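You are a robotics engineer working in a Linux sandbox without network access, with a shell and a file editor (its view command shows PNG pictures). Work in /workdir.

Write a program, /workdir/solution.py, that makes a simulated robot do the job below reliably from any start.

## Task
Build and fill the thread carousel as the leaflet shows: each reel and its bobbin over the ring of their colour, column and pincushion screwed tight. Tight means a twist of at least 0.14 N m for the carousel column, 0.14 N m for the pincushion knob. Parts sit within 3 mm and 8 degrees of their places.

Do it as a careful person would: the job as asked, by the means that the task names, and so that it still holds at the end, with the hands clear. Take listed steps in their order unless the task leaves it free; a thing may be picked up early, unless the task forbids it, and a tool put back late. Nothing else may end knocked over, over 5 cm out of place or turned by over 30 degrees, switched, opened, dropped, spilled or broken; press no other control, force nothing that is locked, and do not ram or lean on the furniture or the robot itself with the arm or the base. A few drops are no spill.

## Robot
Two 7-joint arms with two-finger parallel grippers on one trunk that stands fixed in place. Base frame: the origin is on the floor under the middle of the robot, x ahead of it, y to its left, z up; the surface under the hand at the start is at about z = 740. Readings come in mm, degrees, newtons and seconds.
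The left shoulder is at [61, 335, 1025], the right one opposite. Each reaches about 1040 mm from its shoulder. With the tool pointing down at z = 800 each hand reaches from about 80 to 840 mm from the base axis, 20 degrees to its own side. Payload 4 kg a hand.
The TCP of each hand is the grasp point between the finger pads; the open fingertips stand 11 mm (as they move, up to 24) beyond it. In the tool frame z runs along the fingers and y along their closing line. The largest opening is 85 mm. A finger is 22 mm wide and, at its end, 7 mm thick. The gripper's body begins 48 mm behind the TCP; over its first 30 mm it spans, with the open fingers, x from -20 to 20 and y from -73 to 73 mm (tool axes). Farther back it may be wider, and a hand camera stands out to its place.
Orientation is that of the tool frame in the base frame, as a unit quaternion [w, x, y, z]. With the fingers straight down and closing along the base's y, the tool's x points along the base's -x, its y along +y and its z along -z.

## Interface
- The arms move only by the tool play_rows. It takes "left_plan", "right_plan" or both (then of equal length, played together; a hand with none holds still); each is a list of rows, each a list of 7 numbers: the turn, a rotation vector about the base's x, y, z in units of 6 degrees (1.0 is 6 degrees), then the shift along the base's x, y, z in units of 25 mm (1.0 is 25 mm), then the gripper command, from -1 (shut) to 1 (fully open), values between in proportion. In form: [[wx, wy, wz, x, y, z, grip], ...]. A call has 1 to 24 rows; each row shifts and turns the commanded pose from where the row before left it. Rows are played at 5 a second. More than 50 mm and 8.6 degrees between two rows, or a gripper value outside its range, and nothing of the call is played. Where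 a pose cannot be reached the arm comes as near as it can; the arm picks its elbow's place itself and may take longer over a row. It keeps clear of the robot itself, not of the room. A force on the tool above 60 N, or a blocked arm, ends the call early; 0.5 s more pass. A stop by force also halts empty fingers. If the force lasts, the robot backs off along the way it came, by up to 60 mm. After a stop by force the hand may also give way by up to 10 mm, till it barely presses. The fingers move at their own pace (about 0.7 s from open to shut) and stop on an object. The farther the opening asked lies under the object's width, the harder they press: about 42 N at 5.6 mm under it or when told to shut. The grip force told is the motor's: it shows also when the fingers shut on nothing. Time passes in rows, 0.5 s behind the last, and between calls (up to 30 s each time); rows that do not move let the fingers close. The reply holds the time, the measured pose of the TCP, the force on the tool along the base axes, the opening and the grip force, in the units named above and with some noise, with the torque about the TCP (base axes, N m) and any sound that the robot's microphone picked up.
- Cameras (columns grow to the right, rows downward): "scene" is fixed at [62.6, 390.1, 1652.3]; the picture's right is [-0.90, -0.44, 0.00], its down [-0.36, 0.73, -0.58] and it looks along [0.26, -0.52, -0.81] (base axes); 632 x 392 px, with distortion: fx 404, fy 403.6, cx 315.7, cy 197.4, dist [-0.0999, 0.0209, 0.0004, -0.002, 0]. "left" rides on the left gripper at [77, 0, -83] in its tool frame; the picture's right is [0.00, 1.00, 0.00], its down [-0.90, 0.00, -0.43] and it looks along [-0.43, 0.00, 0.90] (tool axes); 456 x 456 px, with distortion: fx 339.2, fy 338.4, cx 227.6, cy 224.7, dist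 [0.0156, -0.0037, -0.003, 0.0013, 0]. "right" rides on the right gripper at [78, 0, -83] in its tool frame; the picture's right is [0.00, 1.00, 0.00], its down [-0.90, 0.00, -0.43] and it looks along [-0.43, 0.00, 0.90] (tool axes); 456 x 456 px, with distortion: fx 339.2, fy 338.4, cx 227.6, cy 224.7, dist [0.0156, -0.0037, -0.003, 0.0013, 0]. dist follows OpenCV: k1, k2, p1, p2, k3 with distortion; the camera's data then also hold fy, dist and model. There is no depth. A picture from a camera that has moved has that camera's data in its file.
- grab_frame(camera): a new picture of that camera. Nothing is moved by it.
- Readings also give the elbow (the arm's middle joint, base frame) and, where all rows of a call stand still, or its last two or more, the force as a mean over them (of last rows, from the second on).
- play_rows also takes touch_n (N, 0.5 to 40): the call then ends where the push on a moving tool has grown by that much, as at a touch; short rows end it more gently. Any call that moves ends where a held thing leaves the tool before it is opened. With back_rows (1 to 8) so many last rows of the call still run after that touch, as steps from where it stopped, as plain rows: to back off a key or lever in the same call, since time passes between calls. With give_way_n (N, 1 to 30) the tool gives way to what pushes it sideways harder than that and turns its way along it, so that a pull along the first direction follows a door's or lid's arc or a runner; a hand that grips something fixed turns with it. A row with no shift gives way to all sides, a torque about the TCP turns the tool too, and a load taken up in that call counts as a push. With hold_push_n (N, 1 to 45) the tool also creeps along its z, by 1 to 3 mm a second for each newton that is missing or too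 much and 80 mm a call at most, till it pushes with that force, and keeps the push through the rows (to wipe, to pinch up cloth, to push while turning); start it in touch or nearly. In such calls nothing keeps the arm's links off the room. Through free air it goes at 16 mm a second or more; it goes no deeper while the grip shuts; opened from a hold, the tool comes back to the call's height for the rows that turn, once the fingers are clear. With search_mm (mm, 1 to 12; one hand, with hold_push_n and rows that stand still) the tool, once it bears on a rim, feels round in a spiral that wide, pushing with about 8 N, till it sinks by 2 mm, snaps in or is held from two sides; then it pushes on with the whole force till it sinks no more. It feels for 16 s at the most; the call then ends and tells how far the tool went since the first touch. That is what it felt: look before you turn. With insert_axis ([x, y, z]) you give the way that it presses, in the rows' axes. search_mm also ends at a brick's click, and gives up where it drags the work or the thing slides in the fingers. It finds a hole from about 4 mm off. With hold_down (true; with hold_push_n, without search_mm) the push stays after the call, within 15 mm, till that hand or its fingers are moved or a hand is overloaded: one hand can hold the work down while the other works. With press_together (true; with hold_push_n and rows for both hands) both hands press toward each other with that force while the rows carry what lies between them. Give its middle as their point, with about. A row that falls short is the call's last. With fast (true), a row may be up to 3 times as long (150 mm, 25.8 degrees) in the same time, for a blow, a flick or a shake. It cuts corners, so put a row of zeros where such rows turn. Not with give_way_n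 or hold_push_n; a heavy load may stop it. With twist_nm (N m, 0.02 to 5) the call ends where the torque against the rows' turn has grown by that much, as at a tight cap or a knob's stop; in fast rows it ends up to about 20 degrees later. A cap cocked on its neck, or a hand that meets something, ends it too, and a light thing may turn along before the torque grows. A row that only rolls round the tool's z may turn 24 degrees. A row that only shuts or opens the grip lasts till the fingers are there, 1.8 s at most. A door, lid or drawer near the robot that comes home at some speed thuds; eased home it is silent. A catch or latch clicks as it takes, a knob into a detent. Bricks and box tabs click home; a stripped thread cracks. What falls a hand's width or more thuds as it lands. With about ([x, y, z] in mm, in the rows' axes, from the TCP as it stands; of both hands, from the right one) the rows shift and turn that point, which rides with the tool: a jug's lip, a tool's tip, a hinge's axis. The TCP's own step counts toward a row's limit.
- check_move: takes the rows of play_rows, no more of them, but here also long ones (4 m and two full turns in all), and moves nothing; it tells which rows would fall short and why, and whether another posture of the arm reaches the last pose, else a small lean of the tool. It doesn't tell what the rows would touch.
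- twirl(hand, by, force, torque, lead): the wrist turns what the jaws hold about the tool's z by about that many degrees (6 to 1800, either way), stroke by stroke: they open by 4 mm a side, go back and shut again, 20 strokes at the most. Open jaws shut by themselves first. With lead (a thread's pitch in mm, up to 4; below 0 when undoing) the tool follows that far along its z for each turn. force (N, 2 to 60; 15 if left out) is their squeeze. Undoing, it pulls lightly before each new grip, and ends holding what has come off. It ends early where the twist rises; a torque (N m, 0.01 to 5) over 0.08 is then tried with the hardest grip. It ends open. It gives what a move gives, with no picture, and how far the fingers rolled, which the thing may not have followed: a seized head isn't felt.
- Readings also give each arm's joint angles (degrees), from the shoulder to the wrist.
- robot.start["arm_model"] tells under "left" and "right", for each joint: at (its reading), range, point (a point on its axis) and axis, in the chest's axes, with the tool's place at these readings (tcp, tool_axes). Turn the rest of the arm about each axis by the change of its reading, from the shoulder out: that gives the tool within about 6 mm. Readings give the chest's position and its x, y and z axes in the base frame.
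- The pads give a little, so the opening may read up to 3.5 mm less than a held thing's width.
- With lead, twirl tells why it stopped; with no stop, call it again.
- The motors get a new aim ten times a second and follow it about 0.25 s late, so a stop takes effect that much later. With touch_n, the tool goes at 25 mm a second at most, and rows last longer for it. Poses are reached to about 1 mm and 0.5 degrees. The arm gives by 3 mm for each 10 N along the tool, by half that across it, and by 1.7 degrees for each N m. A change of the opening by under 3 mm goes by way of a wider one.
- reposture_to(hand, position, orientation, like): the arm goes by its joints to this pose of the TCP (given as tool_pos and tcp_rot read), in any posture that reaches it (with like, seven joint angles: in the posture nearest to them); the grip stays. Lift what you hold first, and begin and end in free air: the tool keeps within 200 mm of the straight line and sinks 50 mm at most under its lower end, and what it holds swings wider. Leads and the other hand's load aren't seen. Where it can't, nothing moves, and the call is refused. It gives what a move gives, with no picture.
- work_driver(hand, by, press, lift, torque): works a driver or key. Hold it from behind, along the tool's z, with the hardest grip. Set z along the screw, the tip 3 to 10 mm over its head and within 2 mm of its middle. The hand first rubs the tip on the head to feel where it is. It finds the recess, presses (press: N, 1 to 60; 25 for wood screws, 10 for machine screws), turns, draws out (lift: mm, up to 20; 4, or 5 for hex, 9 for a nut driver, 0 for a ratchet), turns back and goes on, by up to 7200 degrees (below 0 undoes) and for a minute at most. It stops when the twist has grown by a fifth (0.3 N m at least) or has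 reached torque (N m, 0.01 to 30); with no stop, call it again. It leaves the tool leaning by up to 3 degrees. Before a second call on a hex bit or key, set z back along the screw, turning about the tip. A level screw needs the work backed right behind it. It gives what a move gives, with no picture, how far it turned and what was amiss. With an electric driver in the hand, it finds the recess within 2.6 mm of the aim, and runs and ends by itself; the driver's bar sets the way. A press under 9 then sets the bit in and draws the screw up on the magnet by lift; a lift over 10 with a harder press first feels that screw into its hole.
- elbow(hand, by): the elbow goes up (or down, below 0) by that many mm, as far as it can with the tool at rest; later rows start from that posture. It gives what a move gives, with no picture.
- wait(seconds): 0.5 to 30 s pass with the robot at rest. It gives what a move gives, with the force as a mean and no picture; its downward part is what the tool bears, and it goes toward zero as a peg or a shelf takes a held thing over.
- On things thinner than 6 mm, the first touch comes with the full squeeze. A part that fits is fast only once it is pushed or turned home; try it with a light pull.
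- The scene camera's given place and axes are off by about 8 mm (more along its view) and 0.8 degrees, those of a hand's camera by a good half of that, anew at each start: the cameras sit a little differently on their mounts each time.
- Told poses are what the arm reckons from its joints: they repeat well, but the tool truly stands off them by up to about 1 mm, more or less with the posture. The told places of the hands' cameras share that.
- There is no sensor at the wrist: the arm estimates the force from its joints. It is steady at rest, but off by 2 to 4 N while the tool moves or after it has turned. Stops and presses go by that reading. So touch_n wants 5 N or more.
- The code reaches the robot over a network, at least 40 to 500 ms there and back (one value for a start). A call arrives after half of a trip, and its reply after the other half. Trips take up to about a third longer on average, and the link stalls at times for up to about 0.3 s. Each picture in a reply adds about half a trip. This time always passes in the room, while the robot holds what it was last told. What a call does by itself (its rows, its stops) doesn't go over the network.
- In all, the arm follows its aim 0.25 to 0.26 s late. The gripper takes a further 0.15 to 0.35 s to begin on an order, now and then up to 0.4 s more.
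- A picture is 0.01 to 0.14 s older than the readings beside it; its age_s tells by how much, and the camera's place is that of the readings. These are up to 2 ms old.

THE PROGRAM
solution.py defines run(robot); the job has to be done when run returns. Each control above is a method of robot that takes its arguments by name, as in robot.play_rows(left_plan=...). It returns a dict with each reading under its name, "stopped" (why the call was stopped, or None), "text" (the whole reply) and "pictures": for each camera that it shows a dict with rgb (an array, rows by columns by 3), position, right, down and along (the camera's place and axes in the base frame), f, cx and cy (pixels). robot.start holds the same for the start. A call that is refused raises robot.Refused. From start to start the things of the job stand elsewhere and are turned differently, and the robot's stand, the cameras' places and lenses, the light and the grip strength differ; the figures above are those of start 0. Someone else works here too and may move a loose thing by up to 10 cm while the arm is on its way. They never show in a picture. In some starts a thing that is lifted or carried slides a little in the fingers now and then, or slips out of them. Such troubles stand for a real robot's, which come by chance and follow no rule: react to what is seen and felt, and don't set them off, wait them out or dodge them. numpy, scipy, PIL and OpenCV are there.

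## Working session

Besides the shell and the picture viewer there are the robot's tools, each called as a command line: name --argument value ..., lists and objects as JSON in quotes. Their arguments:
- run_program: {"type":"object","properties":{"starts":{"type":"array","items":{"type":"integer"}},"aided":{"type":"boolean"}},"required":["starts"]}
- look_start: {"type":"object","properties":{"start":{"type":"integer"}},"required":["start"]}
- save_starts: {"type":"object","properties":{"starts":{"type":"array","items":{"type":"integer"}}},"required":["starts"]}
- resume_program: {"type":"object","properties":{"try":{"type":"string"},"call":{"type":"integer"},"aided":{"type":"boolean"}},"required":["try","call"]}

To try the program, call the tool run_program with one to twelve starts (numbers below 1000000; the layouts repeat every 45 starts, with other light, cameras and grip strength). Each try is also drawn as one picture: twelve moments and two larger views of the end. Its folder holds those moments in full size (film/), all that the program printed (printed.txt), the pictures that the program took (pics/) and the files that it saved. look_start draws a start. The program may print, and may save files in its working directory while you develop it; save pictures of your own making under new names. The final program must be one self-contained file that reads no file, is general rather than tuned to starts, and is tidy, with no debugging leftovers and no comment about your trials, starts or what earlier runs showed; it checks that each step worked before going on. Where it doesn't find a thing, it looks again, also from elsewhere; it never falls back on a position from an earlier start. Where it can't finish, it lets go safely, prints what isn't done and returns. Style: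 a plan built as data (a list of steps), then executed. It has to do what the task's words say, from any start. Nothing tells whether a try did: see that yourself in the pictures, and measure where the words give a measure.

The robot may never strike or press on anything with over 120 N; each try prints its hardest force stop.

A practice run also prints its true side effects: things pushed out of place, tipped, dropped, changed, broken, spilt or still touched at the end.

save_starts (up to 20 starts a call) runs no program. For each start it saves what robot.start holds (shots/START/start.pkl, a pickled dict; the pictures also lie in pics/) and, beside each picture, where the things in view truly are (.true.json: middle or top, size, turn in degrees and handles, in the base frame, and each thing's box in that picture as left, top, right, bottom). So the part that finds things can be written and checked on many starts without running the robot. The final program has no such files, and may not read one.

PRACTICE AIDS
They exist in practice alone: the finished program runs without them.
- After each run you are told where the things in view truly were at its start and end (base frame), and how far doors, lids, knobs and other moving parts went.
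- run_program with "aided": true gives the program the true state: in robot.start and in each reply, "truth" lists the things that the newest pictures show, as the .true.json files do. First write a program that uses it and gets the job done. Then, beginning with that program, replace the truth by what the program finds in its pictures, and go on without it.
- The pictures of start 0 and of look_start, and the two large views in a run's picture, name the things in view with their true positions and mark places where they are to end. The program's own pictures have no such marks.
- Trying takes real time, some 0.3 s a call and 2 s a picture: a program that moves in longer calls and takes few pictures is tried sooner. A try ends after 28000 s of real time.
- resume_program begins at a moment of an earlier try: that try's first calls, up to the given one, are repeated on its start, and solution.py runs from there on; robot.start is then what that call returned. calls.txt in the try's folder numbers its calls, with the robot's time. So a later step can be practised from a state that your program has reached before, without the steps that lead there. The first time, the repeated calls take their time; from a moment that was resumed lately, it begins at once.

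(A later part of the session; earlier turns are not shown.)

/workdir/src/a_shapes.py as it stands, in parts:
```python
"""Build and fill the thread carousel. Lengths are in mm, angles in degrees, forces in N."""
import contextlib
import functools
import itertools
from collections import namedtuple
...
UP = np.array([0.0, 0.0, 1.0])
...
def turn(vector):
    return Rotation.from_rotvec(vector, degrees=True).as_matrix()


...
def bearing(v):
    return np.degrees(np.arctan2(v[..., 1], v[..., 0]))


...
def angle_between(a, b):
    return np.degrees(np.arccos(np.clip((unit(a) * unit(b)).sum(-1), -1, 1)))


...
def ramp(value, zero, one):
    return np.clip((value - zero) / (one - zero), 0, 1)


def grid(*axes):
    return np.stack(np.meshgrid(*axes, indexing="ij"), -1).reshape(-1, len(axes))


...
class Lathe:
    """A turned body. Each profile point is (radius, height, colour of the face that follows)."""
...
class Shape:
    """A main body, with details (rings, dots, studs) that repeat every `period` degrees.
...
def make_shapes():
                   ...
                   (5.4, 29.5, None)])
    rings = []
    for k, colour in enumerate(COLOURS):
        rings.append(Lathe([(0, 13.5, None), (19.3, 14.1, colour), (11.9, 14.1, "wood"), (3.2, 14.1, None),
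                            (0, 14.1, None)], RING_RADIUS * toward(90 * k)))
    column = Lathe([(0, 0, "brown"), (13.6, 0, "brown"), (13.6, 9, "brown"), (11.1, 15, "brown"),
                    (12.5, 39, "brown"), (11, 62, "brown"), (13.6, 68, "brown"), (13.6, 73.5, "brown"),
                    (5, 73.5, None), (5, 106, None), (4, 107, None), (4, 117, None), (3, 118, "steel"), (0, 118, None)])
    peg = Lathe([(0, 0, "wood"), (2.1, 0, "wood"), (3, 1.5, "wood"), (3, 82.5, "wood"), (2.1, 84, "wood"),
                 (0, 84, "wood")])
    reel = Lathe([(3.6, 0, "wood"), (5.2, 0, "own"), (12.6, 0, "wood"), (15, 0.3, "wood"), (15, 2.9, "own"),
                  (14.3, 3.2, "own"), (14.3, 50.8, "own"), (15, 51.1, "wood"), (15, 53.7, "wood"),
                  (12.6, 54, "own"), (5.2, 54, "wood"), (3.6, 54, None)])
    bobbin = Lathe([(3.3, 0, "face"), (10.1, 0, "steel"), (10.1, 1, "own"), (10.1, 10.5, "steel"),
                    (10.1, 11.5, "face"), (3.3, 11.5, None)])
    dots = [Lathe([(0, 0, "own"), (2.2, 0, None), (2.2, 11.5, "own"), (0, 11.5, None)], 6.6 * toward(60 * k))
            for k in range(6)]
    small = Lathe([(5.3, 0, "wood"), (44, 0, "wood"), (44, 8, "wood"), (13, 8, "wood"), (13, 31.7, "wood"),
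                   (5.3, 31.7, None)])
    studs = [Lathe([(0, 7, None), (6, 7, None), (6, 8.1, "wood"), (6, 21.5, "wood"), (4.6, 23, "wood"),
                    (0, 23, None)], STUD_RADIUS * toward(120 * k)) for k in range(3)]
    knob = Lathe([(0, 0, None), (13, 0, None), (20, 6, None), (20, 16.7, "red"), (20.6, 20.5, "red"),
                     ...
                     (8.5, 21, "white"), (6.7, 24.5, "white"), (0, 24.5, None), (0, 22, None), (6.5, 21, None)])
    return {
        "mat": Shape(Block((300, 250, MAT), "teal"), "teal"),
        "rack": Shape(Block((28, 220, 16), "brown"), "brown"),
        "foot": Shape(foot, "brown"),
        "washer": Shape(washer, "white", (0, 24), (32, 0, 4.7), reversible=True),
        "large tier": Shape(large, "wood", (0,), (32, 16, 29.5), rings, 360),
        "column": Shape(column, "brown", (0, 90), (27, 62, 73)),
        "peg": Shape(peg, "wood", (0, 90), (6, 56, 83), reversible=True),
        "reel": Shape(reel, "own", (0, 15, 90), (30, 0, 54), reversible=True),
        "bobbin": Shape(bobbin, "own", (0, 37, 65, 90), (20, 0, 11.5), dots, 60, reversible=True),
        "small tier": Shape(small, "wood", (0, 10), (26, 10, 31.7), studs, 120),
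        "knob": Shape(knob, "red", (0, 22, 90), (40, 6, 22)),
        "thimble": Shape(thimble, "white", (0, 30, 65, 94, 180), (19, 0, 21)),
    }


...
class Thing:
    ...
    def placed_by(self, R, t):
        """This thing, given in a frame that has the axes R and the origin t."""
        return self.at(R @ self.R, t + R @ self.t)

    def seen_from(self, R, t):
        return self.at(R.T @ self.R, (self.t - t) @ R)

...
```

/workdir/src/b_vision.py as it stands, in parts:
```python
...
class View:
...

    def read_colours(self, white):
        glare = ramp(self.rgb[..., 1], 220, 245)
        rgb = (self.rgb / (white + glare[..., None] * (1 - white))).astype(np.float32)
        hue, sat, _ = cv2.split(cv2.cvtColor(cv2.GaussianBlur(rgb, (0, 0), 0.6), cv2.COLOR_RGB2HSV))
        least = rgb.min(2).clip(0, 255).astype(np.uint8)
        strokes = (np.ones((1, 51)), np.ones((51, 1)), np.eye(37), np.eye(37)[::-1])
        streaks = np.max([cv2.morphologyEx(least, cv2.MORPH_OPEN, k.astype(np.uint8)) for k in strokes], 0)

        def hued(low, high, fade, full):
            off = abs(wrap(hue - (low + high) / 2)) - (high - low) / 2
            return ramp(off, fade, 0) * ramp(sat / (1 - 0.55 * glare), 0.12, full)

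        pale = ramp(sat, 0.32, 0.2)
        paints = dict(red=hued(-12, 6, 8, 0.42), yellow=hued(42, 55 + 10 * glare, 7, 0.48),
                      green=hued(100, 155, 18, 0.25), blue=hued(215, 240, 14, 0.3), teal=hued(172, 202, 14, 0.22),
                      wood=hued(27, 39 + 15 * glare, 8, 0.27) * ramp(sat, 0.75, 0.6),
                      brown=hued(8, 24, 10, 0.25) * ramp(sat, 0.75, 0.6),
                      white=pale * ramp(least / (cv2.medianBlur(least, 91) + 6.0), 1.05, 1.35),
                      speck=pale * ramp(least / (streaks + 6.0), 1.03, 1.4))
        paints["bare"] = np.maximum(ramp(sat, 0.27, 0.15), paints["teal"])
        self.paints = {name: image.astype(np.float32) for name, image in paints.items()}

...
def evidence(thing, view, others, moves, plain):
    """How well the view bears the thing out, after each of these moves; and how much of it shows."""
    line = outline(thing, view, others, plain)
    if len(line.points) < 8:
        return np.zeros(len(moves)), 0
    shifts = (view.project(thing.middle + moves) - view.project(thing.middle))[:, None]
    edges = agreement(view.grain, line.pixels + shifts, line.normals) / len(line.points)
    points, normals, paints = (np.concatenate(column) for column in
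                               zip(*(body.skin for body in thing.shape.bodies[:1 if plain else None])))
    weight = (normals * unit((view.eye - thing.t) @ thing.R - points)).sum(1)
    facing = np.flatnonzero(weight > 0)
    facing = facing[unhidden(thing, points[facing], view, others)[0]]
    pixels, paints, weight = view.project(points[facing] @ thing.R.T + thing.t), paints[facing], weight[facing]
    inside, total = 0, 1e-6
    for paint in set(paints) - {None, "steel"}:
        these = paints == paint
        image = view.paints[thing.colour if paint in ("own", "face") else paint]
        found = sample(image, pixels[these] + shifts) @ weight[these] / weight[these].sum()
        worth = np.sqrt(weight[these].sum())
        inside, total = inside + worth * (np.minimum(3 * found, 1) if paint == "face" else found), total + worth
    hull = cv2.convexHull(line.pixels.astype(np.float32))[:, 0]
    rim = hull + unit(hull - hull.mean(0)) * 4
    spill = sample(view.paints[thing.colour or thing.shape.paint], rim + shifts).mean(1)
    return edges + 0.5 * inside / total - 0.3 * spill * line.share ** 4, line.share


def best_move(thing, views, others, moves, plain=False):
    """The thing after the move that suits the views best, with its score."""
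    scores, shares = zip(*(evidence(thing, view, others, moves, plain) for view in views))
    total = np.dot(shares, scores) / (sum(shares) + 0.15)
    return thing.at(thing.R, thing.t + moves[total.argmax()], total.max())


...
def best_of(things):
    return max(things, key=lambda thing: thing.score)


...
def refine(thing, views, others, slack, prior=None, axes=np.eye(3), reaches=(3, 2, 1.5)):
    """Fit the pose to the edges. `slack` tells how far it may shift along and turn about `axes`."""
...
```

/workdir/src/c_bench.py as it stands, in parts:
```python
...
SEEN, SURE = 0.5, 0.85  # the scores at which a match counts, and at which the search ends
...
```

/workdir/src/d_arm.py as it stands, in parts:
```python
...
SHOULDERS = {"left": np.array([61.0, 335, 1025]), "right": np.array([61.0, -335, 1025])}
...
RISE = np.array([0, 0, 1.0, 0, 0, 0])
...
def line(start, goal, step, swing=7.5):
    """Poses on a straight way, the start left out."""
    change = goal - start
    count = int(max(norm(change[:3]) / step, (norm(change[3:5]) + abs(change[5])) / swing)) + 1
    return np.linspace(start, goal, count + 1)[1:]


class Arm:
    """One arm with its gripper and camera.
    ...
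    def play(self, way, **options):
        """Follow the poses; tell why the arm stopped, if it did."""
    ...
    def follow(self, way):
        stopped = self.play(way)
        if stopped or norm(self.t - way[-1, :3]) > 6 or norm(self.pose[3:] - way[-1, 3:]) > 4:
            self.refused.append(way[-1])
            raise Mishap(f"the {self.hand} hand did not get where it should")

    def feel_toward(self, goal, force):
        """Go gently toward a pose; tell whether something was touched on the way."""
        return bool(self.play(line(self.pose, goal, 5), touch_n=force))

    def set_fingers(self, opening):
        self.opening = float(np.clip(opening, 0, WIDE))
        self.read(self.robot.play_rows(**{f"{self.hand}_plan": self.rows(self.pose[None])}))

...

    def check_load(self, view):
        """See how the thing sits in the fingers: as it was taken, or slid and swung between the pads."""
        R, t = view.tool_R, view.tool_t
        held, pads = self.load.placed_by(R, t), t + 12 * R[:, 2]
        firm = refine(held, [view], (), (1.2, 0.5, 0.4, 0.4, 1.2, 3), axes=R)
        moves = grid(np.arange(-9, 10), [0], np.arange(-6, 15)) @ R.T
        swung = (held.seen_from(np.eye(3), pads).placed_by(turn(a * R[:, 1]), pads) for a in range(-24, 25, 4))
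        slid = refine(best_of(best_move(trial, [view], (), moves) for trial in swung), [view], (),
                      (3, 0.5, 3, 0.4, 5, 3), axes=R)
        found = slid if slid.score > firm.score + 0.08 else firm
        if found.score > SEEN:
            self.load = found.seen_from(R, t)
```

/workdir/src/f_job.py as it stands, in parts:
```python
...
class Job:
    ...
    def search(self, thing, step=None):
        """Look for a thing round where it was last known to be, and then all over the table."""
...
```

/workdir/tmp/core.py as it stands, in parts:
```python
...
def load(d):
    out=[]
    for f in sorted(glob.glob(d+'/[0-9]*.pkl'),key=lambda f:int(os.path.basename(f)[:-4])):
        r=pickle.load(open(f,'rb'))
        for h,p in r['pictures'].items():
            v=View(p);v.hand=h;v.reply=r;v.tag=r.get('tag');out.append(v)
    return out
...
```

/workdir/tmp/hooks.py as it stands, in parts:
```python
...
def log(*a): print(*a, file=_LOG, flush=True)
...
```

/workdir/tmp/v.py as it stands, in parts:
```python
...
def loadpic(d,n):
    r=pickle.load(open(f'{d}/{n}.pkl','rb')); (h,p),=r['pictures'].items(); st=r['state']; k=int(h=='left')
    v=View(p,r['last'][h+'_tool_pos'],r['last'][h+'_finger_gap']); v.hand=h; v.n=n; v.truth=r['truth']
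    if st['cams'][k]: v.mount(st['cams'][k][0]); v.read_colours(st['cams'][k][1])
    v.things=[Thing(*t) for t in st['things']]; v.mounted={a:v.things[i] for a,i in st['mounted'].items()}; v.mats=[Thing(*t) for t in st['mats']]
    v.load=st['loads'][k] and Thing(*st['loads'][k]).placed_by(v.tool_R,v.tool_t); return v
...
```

View /workdir/tmp/b.png

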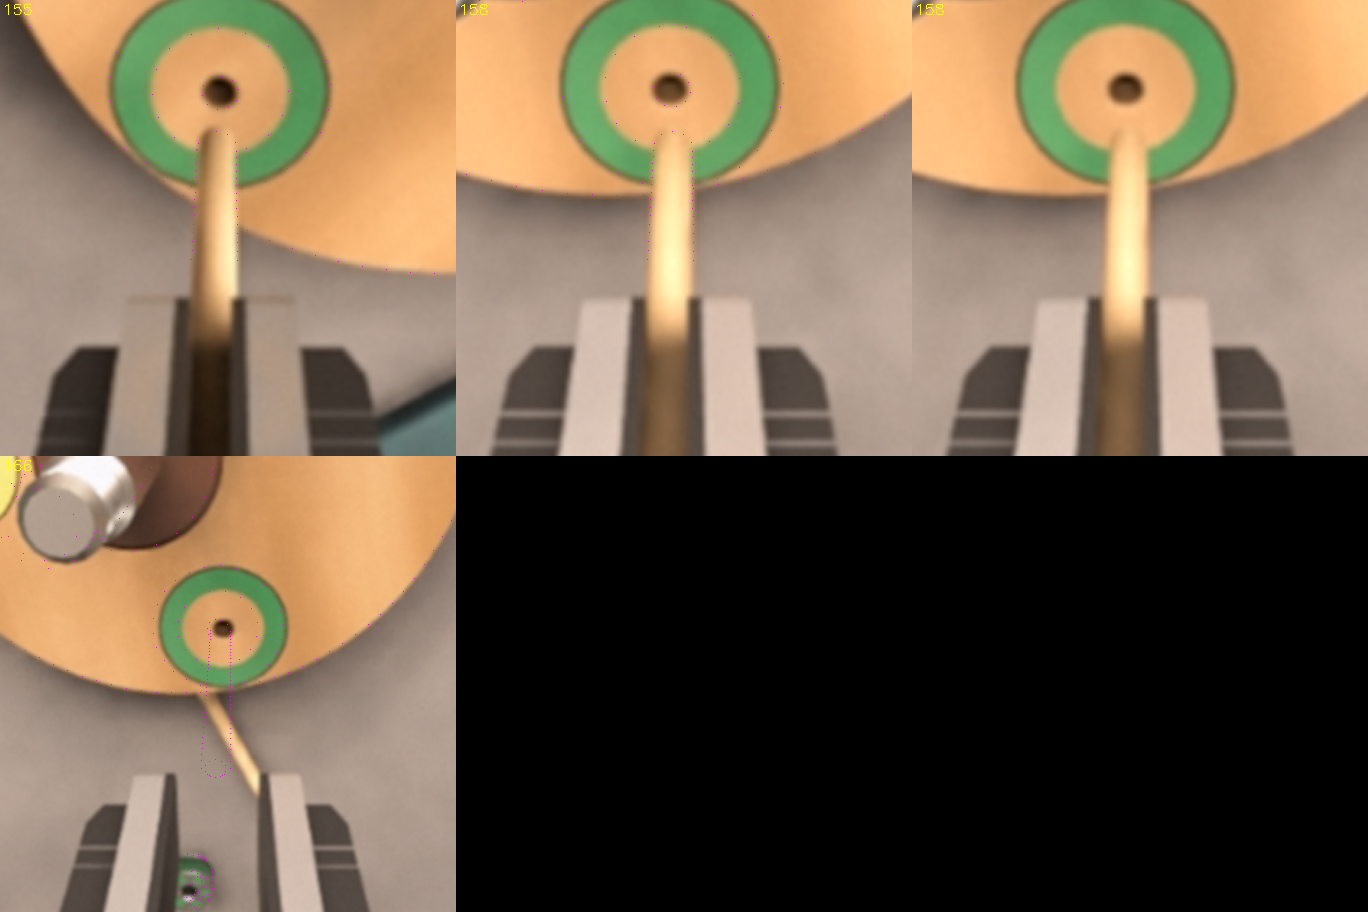

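View /workdir/tmp/a.png

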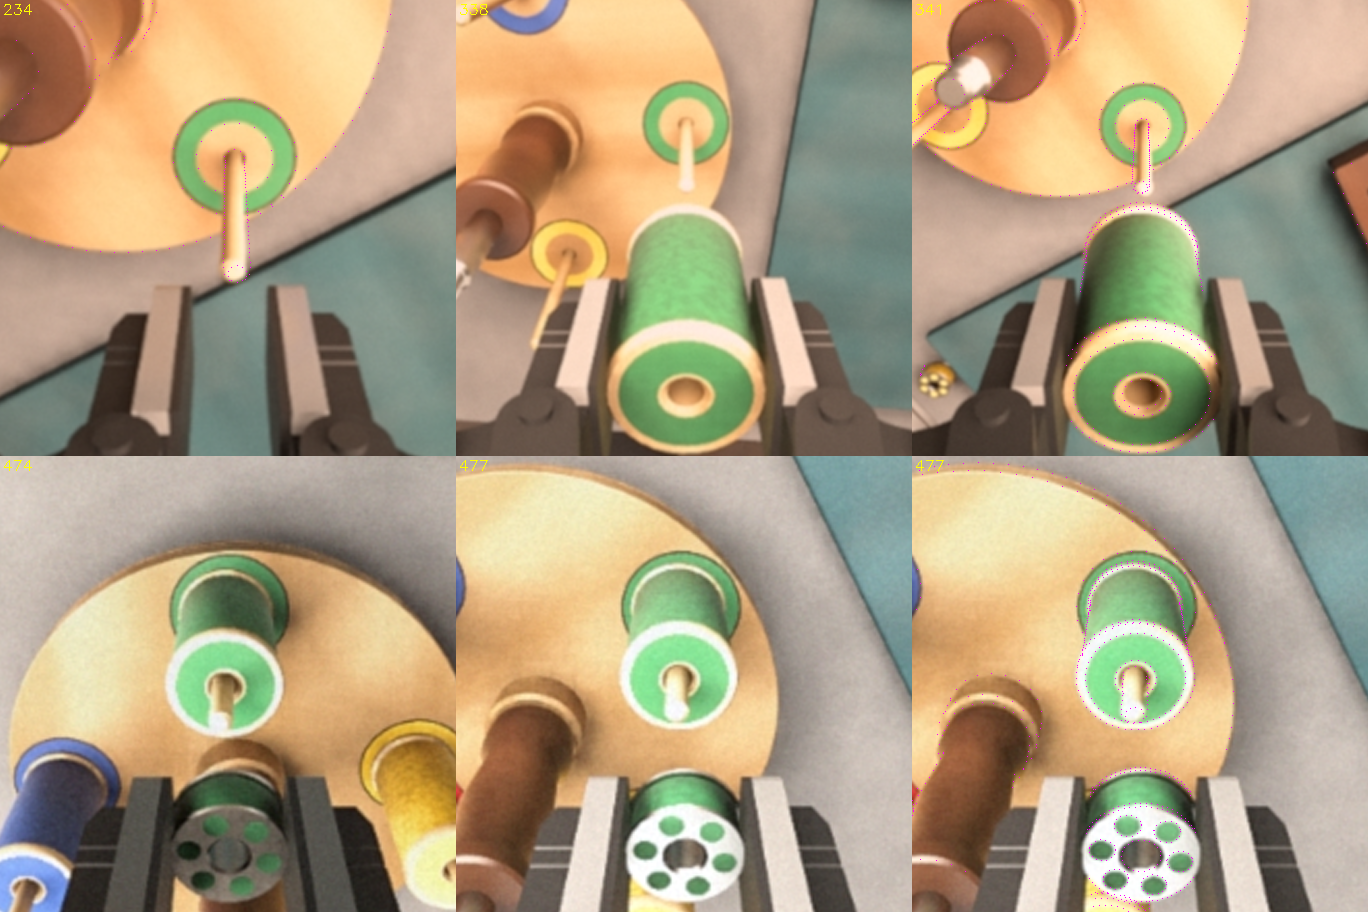

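```bash
cd /workdir && cat > tmp/loads.py <<'E'
import sys,re
for d in sys.argv[1:]:
    g=None;out=[]
    for l in open(d+'/log.txt'):
        m=re.search(r'-> None <([\w ]+) \[(.*?)\] tilt ([\d.]+) s ([-\d.]+)>',l)
        if m and l.startswith('  grip'): g=(list(map(float,m[2].split())),float(m[3]))
        if m and l.startswith('  check_load'):
            t=list(map(float,m[2].split())); out.append('%s %+.1f %+.1f %+.0f° %s'%(m[1][-6:],t[0]-g[0][0],t[2]-g[0][2],float(m[3])-g[1],m[4]))
    print(d,' | '.join(out))
E
python3 tmp/loads.py runs/019_*; sed -n 107,158p runs/019_start3/log.txt | grep -vE '^    #.*(play_ .  n|repos)' | cut -c1-230; python3 tmp/v.py runs/019_start3 158:100:228:300b 155:100:228:300b; cp tmp/a.png tmp/b.png
```

```text
runs/019_start2 washer -0.6 +0.4 -0° 0.82 | e tier -0.2 +0.3 -0° 0.92 | column +0.4 -0.4 -0° 0.84 | peg +0.0 +0.1 -0° 0.57 | peg +0.0 +0.0 +0° 0.85 | peg +0.0 +0.0 +0° 0.80 | peg +0.0 +0.0 +0° 0.88 | n reel -0.6 +0.2 -0° 0.91 | n reel -0.4 +0.2 -0° 0.88 | e reel -0.4 +0.4 -0° 0.85 | d reel -0.2 +0.1 +0° 0.82 | w reel +0.2 +0.1 +0° 0.57 | bobbin -0.3 +0.2 -0° 0.98 | bobbin -0.4 +0.2 -0° 0.91 | bobbin +0.0 +0.3 +0° 0.99 | bobbin -0.3 +0.3 +0° 0.93 | bobbin -0.1 +0.4 +0° 0.97 | bobbin -0.5 +0.2 -0° 0.94 | bobbin -0.2 +0.3 -0° 0.96 | bobbin -0.5 +0.3 +0° 0.96 | bobbin -0.6 +0.3 -0° 0.96 | bobbin -0.5 +0.2 -0° 0.94
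runs/019_start3 washer -0.6 +0.3 +0° 0.85 | e tier +0.4 +0.0 +0° 0.93 | column +0.3 -0.3 -0° 0.81 | peg -2.3 +0.1 -1° 0.72
runs/019_start7 washer +0.0 +0.4 -0° 0.88 | e tier -0.1 -0.6 +0° 0.99 | column +0.5 -0.1 -0° 0.77 | peg -0.8 +0.1 -0° 0.70 | peg +0.2 +0.1 +0° 0.71 | peg -0.2 +0.1 -0° 0.71 | peg +0.1 +0.1 +0° 0.68 | n reel -0.4 +0.1 -0° 0.93 | e reel -0.3 +0.3 +0° 0.93 | d reel -0.3 -0.1 -0° 0.94 | w reel +0.1 +0.2 -0° 0.87 | bobbin -0.3 +0.1 +0° 0.95 | bobbin -0.4 +0.3 -0° 1.07 | bobbin -0.5 +0.1 -0° 0.98 | bobbin +0.1 +0.1 +2° 0.86 | bobbin -0.3 +0.2 +0° 0.72 | l tier -0.1 -0.5 +0° 0.88 | knob +0.2 -0.4 -2° 0.95 | himble -0.1 +0.5 -0° 0.91 | himble -0.6 +0.6 -0° 0.73 | himble -0.4 +0.3 -1° 0.82
runs/019_start9 washer -0.2 +0.2 +0° 0.62 | e tier -0.1 -0.6 -0° 0.94 | column +0.8 -0.4 -1° 0.83 | peg +0.0 +0.0 +0° 1.02 | peg +0.8 +0.0 +0° 0.72 | peg -0.3 +0.1 +0° 0.64 | peg +0.0 +0.1 +0° 0.63 | n reel +0.0 -0.1 -0° 0.83 | e reel +0.3 -0.4 +0° 0.90 | d reel +0.0 +0.4 +0° 0.82 | w reel -0.8 +0.6 +1° 0.71 | w reel +0.0 +0.0 +0° 0.88 | bobbin +4.9 +0.7 -4° 0.99 | bobbin -0.2 +0.0 +0° 0.85 | bobbin +0.7 +0.1 -0° 0.73 | bobbin -0.3 +0.0 -0° 0.90 | bobbin -0.4 -0.1 +0° 0.92 | l tier +0.2 -0.7 -0° 0.55 | knob +1.1 -0.2 +1° 0.95 | knob +0.7 -1.1 -1° 0.89
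== column after call 96 at 203s
  choose (<column [539.4 245.8 749. ] tilt 0.0 s 0.85>, column) -> ([left cost 0.6 pick [539.4 245.8 835.7   0.    0.   45. ] 0.2 place [463.2  19.1 882.7   0.   -0.   30. ] 0.3], True)  cpu 0.1
  update (<column [539.4 245.3 749. ] tilt 0.0 s 0.85>, column, (v100), 14) -> None  cpu 0.5
  choose (<column [539.4 245.3 749. ] tilt 0.0 s 0.85>, column, left) -> ([left cost 0.2 pick [539.4 245.3 835.7   0.   -0.  -30. ] 0.1 place [463.2  19.1 882.7   0.   -0.  -30. ] 0.0], True)  cpu 0.0
  update (<column [539.5 245.3 749. ] tilt 0.0 s 0.90>, column, (v100, v103), 5) -> None  cpu 0.7
  choose (<column [539.5 245.3 749. ] tilt 0.0 s 0.90>, column, left) -> ([left cost 0.2 pick [539.5 245.3 835.7   0.   -0.  -30. ] 0.0 place [463.2  19.1 882.7   0.   -0.  -30. ] 0.0], True)  cpu 0.0
    #106 220s play_ l {'touch_n': 7} n13 [539.5, 245.6, 835.7] F [0.8, -0.2, 0.1] Tz 0.07 g 34.8 0.0  
  grip (<column [539.5 245.3 749. ] tilt 0.0 s 0.90>, [left cost 0.2 pick [539.5 245.3 835.7   0.   -0.  -30. ] 0.0 place [463.2  19.1 882.7   0.   -0.  -30. ] 0.0]) -> None <column [ 0.3 -0.  86.7] tilt 179.9 s 0.90> cpu 0.0
    #108 223s play_ l {'touch_n': 14} n5 [539.3, 245.6, 856.0] F [0.8, 0.5, -1.6] Tz -0.17 g 25.9 12.4  
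  check_load (v114) -> None <column [ 0.6  0.2 86.4] tilt 179.8 s 0.81>[  0.2  -0.2 -57.3] cpu 0.1
  follow_carousel ((v111, v114), column) -> True <foot [463.6  19.3 740. ] tilt 0.0 s 1.08>[-0. -0.] spin -168.9 cpu 0.1
    #116 233s play_ l {'touch_n': 6} n3 [463.5, 19.6, 888.4] F [0.7, 0.5, 0.4] Tz 0.11 g 25.9 12.6  
    #117 235s play_ l {'touch_n': 6} n2 [462.8, 19.7, 887.0] F [0.1, 1.0, -0.2] Tz 0.07 g 25.9 13.1 stopped in row 2 (left hand): TOUCH 
  insert (left, column) -> True off [-0.5 -0.2  4.6] cpu 0.0
    #118 300s twirl l {'by': 1800, 'force': 25, 'torque': 0.28, 'lead': 1.25} n0 [463.8, 18.3, 883.9] F [2.3, 3.2, -6.9] Tz -0.16 g 38.9 0.1  ['fingers rolled: 930.0', 'strokes: 6']
    #119 355s twirl l {'by': 1800, 'force': 25, 'torque': 0.28, 'lead': 1.25} n0 [462.7, 19.6, 882.9] F [2.5, 0.6, -4.5] Tz -0.06 g 39.6 0.0 the twist at the wrist rose to the torque asked for ['fingers rolled: 502.0', 'strokes: 5
    #120 367s twirl l {'by': 1800, 'force': 25, 'torque': 0.28, 'lead': 1.25} n0 [462.8, 19.6, 882.9] F [2.0, 1.8, -3.7] Tz 0.02 g 38.9 0.0 the twist at the wrist rose to the torque asked for ['fingers rolled: 1.0', 'strokes: 2']
  screw (left, column) -> True  cpu 0.2
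  follow_carousel ((v123), column) -> True <foot [463.7  18.8 740. ] tilt 0.0 s 1.08>[-0. -0.] spin -168.9 cpu 0.1
  is_seated (left, <column [462.4  18.7 798.8] tilt 0.3 s 0.66>, column) -> False  cpu 0.1
  choose (<column [462.4  18.7 798.8] tilt 0.3 s 0.66>, column) -> ([right cost 0.3 pick [462.1  19.  885.5  -0.2  -0.2   0. ] 0.1 place [463.7  18.8 882.7   0.   -0.    0. ] 0.1], True)  cpu 0.0
  update (<column [463.5  20.1 797. ] tilt 0.1 s 0.73>, column, (v129), 14) -> None  cpu 0.5
  choose (<column [463.5  20.1 797. ] tilt 0.1 s 0.73>, column, right) -> ([right cost 0.3 pick [463.4  20.1 883.7   0.   -0.1  75. ] 0.1 place [463.7  18.8 882.7   0.   -0.   75. ] 0.1], True)  cpu 0.0
  update (<column [463.7  20.2 797.1] tilt 0.1 s 0.74>, column, (v129, v132), 5) -> None  cpu 0.8
  choose (<column [463.7  20.2 797.1] tilt 0.1 s 0.74>, column, right) -> ([right cost 0.2 pick [463.6  20.1 883.9   0.1  -0.1  75. ] 0.0 place [463.7  18.8 882.7   0.   -0.   75. ] 0.0], True)  cpu 0.0
    #135 395s play_ r {'touch_n': 7} n13 [463.1, 21.1, 883.4] F [0.7, 0.9, 0.6] Tz 0.12 g 35.5 0.1  
  grip (<column [463.7  20.2 797.1] tilt 0.1 s 0.74>, [right cost 0.2 pick [463.6  20.1 883.9   0.1  -0.1  75. ] 0.0 place [463.7  18.8 882.7   0.   -0.   75. ] 0.0]) -> None <column [-1.  -0.  86.9] tilt 180.0 s 0.74> cpu 0.0
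    #137 408s twirl r {'by': 1800, 'force': 25, 'torque': 0.28, 'lead': 1.25} n0 [463.8, 21.0, 884.0] F [0.8, 0.0, -0.8] Tz -0.06 g 38.4 0.1 the twist at the wrist rose to the torque asked for ['fingers rolled: 2.0', 'strokes: 2']
  screw (right, column) -> True  cpu 0.0
  follow_carousel ((v140), column) -> True <foot [463.4  19.3 740. ] tilt 0.0 s 1.08>[-0. -0.] spin -168.9 cpu 0.0
  is_seated (right, <column [463.7  20.3 797.9] tilt 0.2 s 0.66>, column) -> True  cpu 0.1
```

View /workdir/tmp/b.png

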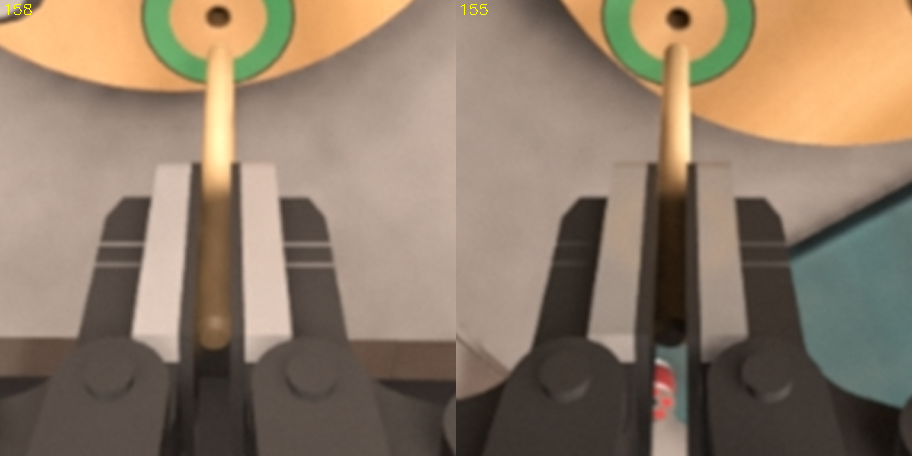

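```bash
cd /workdir && python3 - <<'E'
import pickle
s=pickle.load(open('shots/9/start.pkl','rb'))
print([j['range'] for j in s['arm_model']['left']['joints']] if isinstance(s['arm_model']['left'],dict) else s['arm_model']['left'])
E
cat src/a_shapes.py src/b_vision.py src/c_bench.py src/d_arm.py > solution.py; cat >> solution.py <<'E'
def run(robot):
    a=Arm(robot,'left'); 
    def say(w,r=None):
        r=r or a.last; print(w,a.t.round(1),round(a.pose[5]),'F',r['left_force'],'T',r['left_ft_torque'][2],'g',a.gap,a.squeeze,'j7',r['left_joint angles'][6],(r['stopped'] or '')[:40],[x for x in r['text'].split('\n') if 'heard' in x])
    rd=a.read
    def read(r): a.last=r; return rd(r)
    a.read=read
    a.set_fingers(0); say('shut')
    p=a.pose.copy(); p[3:5]=0; p[:2]=(631.2,95.0); p[5]=bearing(p[:3]-SHOULDERS['left'])+140; p[2]=955
    a.follow(line(a.pose,p,20)); say('wound')
    q=p.copy(); q[2]=930; a.feel_toward(q,5); say('touch')
    for k in range(7):
        a.play(np.tile(a.pose,(5,1)),hold_push_n=5); say('push')
        q=a.pose.copy(); q[5]-=40
        a.play(line(a.pose,q,5,20),hold_push_n=5); say('turn')
        q=a.pose.copy(); a.play(line(a.pose,q+6*RISE,1.5),touch_n=12); say('  pull')
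        a.play(line(a.pose,q,2),touch_n=8)
E
```

```text
Traceback (most recent call last):
  File "<stdin>", line 3, in <module>
KeyError: 'joints'
```

resume_program --try "019_start9" --call 540 --aided true

```text
start 9: the program ran to its end; ended at 962 s after 31 calls; force stops 0; side effects: tc cushion is still touched; picture: runs/020_start9/film.png
truly, at the start (base frame, mm): carousel foot middle [631.0, 93.0, 774.0], turned -93.0 degrees; nylon bearing washer middle [482.0, 96.0, 742.0], turned 131.0 degrees; large carousel tier middle [513.0, 345.0, 764.0], turned 63.0 degrees; small carousel tier middle [709.0, 427.0, 765.0], turned 91.0 degrees; wooden reel peg middle [709.0, -83.0, 791.0], turned -90.0 degrees; cotton reel middle [775.0, -156.0, 767.0], turned 127.0 degrees; steel bobbin middle [518.0, -241.0, 755.0], turned -133.0 degrees; wooden reel peg middle [709.0, -143.0, 791.0], turned -90.0 degrees; cotton reel middle [696.0, -12.0, 755.0], turned 174.0 degrees; steel bobbin middle [602.0, -210.0, 755.0], turned 40.0 degrees; wooden reel peg middle [709.0, -203.0, 791.0], turned -90.0 degrees; cotton reel middle [438.0, -17.0, 767.0], turned 12.0 degrees; steel bobbin middle [511.0, -32.0, 750.0], turned -1.0 degrees; wooden reel peg middle [709.0, -263.0, 791.0], turned -90.0 degrees; cotton reel middle [618.0, -261.0, 776.0], turned 105.0 degrees; steel bobbin middle [501.0, -305.0, 751.0], turned 121.0 degrees
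truly, at the end (base frame, mm): carousel foot middle [631.0, 93.0, 774.0], turned -93.0 degrees; large carousel tier middle [631.0, 93.0, 780.0], turned 66.0 degrees; small carousel tier middle [631.0, 94.0, 886.0], turned 65.0 degrees; wooden reel peg middle [657.0, 150.0, 810.0], turned -90.0 degrees; cotton reel middle [606.0, 35.0, 806.0], turned 159.0 degrees; steel bobbin middle [607.0, 36.0, 839.0], turned -88.0 degrees; wooden reel peg middle [575.0, 119.0, 810.0], turned -118.0 degrees; cotton reel middle [688.0, 67.0, 806.0], turned -50.0 degrees; steel bobbin middle [689.0, 68.0, 839.0], turned 40.0 degrees; wooden reel peg middle [606.0, 36.0, 810.0], turned -36.0 degrees; cotton reel middle [657.0, 150.0, 806.0], turned -2.0 degrees; steel bobbin middle [658.0, 149.0, 839.0], turned 85.0 degrees; wooden reel peg middle [688.0, 68.0, 810.0], turned -50.0 degrees; cotton reel middle [575.0, 119.0, 806.0], turned 61.0 degrees; steel bobbin middle [575.0, 120.0, 839.0], turned -140.0 degrees; china thimble middle [614.0, -372.0, 752.0], turned 44.0 degrees
shut [ 631.8   95.  1006.4] -60 F [0.5, 0.8, -1.5] T -0.03 g 40.0 23.2 j7 30.4  []
wound [631.6  94.6 955.6] 117 F [-0.5, 0.4, -1.3] T -0.07 g 40.0 22.7 j7 -133.6  []
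touch [631.5  93.1 938.4] 117 F [0.2, -2.2, 1.6] T 0.04 g 40.0 23.3 j7 -133.6 stopped in row 6 (left hand): the force  []
push [631.6  93.2 938.4] 117 F [-1.2, -2.7, 5.4] T 0.02 g 40.0 22.8 j7 -133.5  []
turn [630.6  93.1 938.3] 77 F [-0.1, -4.2, 4.3] T 0.08 g 40.0 22.4 j7 -97.0  []
  pull [630.7  93.2 938.3] 77 F [0.5, -3.0, -4.3] T -0.02 g 40.0 23.2 j7 -97.0  []
push [630.6  93.2 938.3] 77 F [0.2, -3.5, 5.6] T 0.0 g 40.0 23.1 j7 -96.9  []
turn [630.2  93.6 938.1] 37 F [-0.7, -2.4, 4.2] T 0.16 g 40.0 22.9 j7 -60.9  []
  pull [630.1  93.7 938.1] 37 F [-0.2, -2.9, -2.8] T 0.02 g 40.0 23.3 j7 -60.8  []
push [630.2  93.7 938.1] 37 F [-2.7, -1.5, 5.4] T 0.0 g 40.0 22.7 j7 -60.8  []
turn [629.8  94.6 937.8] -3 F [-3.5, 0.0, 3.7] T -0.09 g 40.0 23.1 j7 -24.0  []
  pull [629.8  94.7 937.9] -3 F [-2.4, -1.3, -5.3] T -0.02 g 40.0 22.9 j7 -23.9  []
push [629.7  94.6 937.8] -3 F [-5.8, 0.2, 5.2] T 0.06 g 40.0 23.3 j7 -24.1  []
turn [630.2  95.4 937.5] -43 F [-4.6, 0.5, 4.0] T 0.0 g 39.6 23.3 j7 12.6  []
  pull [630.2  95.3 937.6] -43 F [-2.9, 0.3, -3.4] T 0.05 g 39.6 23.5 j7 12.7  []
push [630.3  95.2 937.5] -42 F [-5.3, 1.2, 5.8] T 0.03 g 39.6 22.8 j7 12.2  []
turn [631.4  95.6 937. ] -83 F [-3.8, 2.9, 4.8] T -0.03 g 39.6 23.3 j7 49.2  []
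  pull [631.5  95.6 937. ] -83 F [-2.8, 0.9, -3.4] T 0.0 g 39.6 22.4 j7 49.2  []
push [631.5  95.6 937. ] -83 F [-4.9, 2.0, 5.2] T 0.01 g 39.6 23.2 j7 49.2  []
turn [631.8  95.5 937.1] -122 F [-3.1, 0.4, 4.6] T 0.15 g 40.0 23.1 j7 85.6  []
  pull [631.7  95.6 937.1] -122 F [0.7, -0.8, -6.2] T 0.0 g 40.0 23.0 j7 85.6  []
push [631.9  95.4 937.1] -122 F [-3.2, 1.4, 5.7] T 0.07 g 40.0 23.2 j7 85.6  []
turn [632.2  94.8 936.7] -163 F [-3.2, 3.8, 4.6] T -0.2 g 40.0 23.1 j7 122.6  []
  pull [632.2  94.8 936.7] -163 F [-0.4, 0.3, 0.0] T 0.02 g 40.0 23.2 j7 122.6  []
```

```bash
cd /workdir && cp -r src tmp/src_019 && python3 - <<'E'
def sub(p,a,b,n=1):
    s=open(p).read(); assert s.count(a)>=1,(p,a); open(p,'w').write(s.replace(a,b) if n==0 else s.replace(a,b,n))
def between(p,a,b,new):
    s=open(p).read(); i=s.index(a); j=s.index(b,i) if b else len(s); open(p,'w').write(s[:i]+new+s[j:])
A,B,C,D,E,F=('src/'+x for x in ('a_shapes.py','b_vision.py','c_bench.py','d_arm.py','e_planner.py','f_job.py'))
sub(A,'import contextlib\n','import contextlib\nimport copy\n')
between(A,'    peg = Lathe(','    bobbin = Lathe(','''    peg = Lathe([(0, 0, "pale"), (2.1, 0, "pale"), (3, 1.5, "pale"), (3, 82.5, "pale"), (2.1, 84, "pale"),
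                 (0, 84, "pale")])
    reel = Lathe([(3.6, 0, "pale"), (5.2, 0, "own"), (12.6, 0, "pale"), (15, 0.3, "pale"), (15, 2.9, "own"),
                  (14.3, 3.2, "own"), (14.3, 50.8, "own"), (15, 51.1, "pale"), (15, 53.7, "pale"),
                  (12.6, 54, "own"), (5.2, 54, "pale"), (3.6, 54, None)])
''')
sub(A,'Shape(peg, "wood"','Shape(peg, "pale"')
sub(B,'''        pale = ramp(sat, 0.32, 0.2)
''','''        grey = ramp(sat, 0.32, 0.2)
''')
sub(B,'white=pale *','white=grey *'); sub(B,'speck=pale *','speck=grey *')
sub(B,'''        paints["bare"] =''','''        paints["pale"] = np.maximum(paints["wood"], ramp(self.rgb[..., 0], 235, 248) * ramp(least, 170, 200))
        paints["bare"] =''')
sub(B,'''    def read_colours(self''','''    def from_tool(self):
        """This view, with the tool's frame as its world."""
        view = copy.copy(self)
        view.R, view.eye = self.tool_R.T @ self.R, (self.eye - self.tool_t) @ self.tool_R
        view.tool_R, view.tool_t, view.load = np.eye(3), np.zeros(3), None
        return view

    def read_colours(self''')
sub(B,'''    return edges + 0.5 * inside / total - 0.3 * spill * line.share ** 4, line.share''','''    return edges + 0.5 * inside / total - (0.1 if thing.kind == "peg" else 0.3) * spill * line.share ** 4, line.share''')
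between(D,'    def check_load(self',None,'''    def check_load(self, views):
        """See how the thing sits in the fingers: as it was taken, or slid and swung between the pads."""
        views, pads = [view.from_tool() for view in views], 12 * UP
        firm = refine(self.load, views, (), (0.8, 0.5, 0.4, 0.4, 0.8, 3), reaches=(2, 1.5))
        moves = grid(np.arange(-9, 10), [0], np.arange(-8, 15))
        swung = (self.load.seen_from(np.eye(3), pads).placed_by(turn([0, a, 0]), pads) for a in range(-24, 25, 3))
        slid = refine(best_of(best_move(trial, views, (), moves) for trial in swung), views, (),
                      (3, 0.5, 3, 0.4, 5, 3))
        found = slid if slid.score > firm.score + 0.05 else firm
        if found.score > SEEN:
            self.load = found
''')
E
cat > tmp/t5.py <<'E'
"""offline: load check under simulated slides; peg scores"""
import sys; args=sys.argv[1:]
exec(open('/workdir/tmp/v.py').read().split("if __name__")[0])
import re,time
rng=np.random.default_rng(0)
class A: pass
for d in args[1:]:
    L=open(d+'/log.txt').read().split('\n'); out=[]
    for i,l in enumerate(L):
        m=re.match(r'  check_load \(+([v\d, ]+)\)+ -> None <([\w ]+) \[',l)
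        if not m or not re.search(args[0],m[2]): continue
        m2=re.match(r'  follow_carousel \(\(([v\d, ]+)\)',L[i+1]); ns=[int(x) for x in re.findall(r'\d+',(m2 or m)[1])]
        vs=[loadpic(d,n) for n in ns]; l0=vs[-1].load.seen_from(vs[-1].tool_R,vs[-1].tool_t)
        a=A(); a.load=l0; Arm.check_load(a,vs); base=a.load
        s='%s%d %+.1f %+.1f s%.2f:'%(m[2][-4:],ns[-1],*(base.t-l0.t)[[0,2]],base.score)
        for dx,dz,sw in ((0,3,0),(0,-4,0),(2,6,0),(0,0,4),(1,3,-8)):
            a.load=l0.seen_from(np.eye(3),12*UP).placed_by(turn([0,sw,0]),12*UP+[dx,0,-dz]); Arm.check_load(a,vs); e=(a.load.t-base.t)
            s+=' ok' if abs(e[0])<.7 and abs(e[2])<1.2 else ' (%+.1f %+.1f %.0f°)'%(e[0],e[2],angle_between(a.load.axis,base.axis))
        out.append(s)
    print(d,' | '.join(out),flush=True)
E
python3 tmp/t5.py peg runs/019_start* runs/015_start0
```

```text
runs/019_start2 peg228 -0.0 +0.2 s0.62: (-0.9 -3.2 0°) (-1.5 +3.9 1°) (+0.9 -6.1 1°) (+4.9 -0.3 4°) (-9.1 -3.9 9°) | peg252 -0.3 +0.1 s0.66: (+1.0 -3.0 1°) (-1.5 +3.8 1°) (+2.5 -6.0 0°) (+4.4 -0.2 4°) (-7.7 -3.7 8°) | peg293 -0.7 +0.1 s0.70: (+1.1 -3.0 1°) (-0.7 +4.0 1°) (+2.6 -6.0 0°) (+5.9 -0.1 4°) (-7.7 -3.8 7°) | peg317 -0.6 +0.1 s0.73: (+1.0 -3.0 1°) (+0.6 +4.0 1°) (+2.5 -6.1 1°) (-6.5 -6.2 7°) (-7.9 -3.8 8°)
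runs/019_start3 peg158 -0.8 +0.2 s0.82: (-0.3 -3.1 0°) (-0.3 +3.9 0°) (+1.3 -6.0 1°) (-6.1 -5.7 5°) (-7.6 -3.9 8°)
runs/019_start7 peg135 -0.7 +0.1 s0.78: (+0.9 -3.1 1°) (-13.4 +9.8 4°) (+2.4 -6.0 1°) (-5.5 -1.7 3°) (-7.3 -3.7 7°) | peg159 +0.1 +0.1 s0.79: (-0.3 -3.0 0°) (-1.4 +3.9 1°) (+2.1 -6.0 0°) (+3.8 -0.2 4°) (-8.4 -3.8 8°) | peg183 -0.2 +0.1 s0.78: (-0.6 -3.1 0°) (-1.5 +3.9 1°) (+2.1 -6.0 0°) (+4.9 -0.1 4°) (-8.3 -3.9 8°) | peg207 +0.1 +0.2 s0.78: (-0.0 -3.0 0°) (-1.1 +4.0 1°) (+2.3 -6.1 1°) (+3.5 -0.0 3°) (-8.5 -3.9 8°)
runs/019_start9 peg145 -0.1 +0.0 s0.73: (+0.5 -2.9 0°) (-2.1 -3.9 3°) (+2.5 -5.9 1°) (+0.2 -11.7 6°) (-1.8 -6.7 5°) | peg170 +0.6 +0.1 s0.81: (-0.5 -3.1 0°) (-1.6 +3.8 1°) (+1.5 -6.1 0°) (+4.3 +0.3 4°) (-4.1 -4.5 3°) | peg194 +0.1 +0.2 s0.82: (-0.8 -3.1 0°) (-1.7 +3.9 1°) (+2.1 -6.0 0°) (-17.4 +7.1 9°) (-9.2 -3.7 9°) | peg219 -0.3 +0.1 s0.82: (+0.5 -3.0 1°) (+0.0 +4.0 0°) (+2.8 -5.9 0°) (+4.8 +0.9 3°) (-8.4 -5.9 8°)
runs/015_start0 
```

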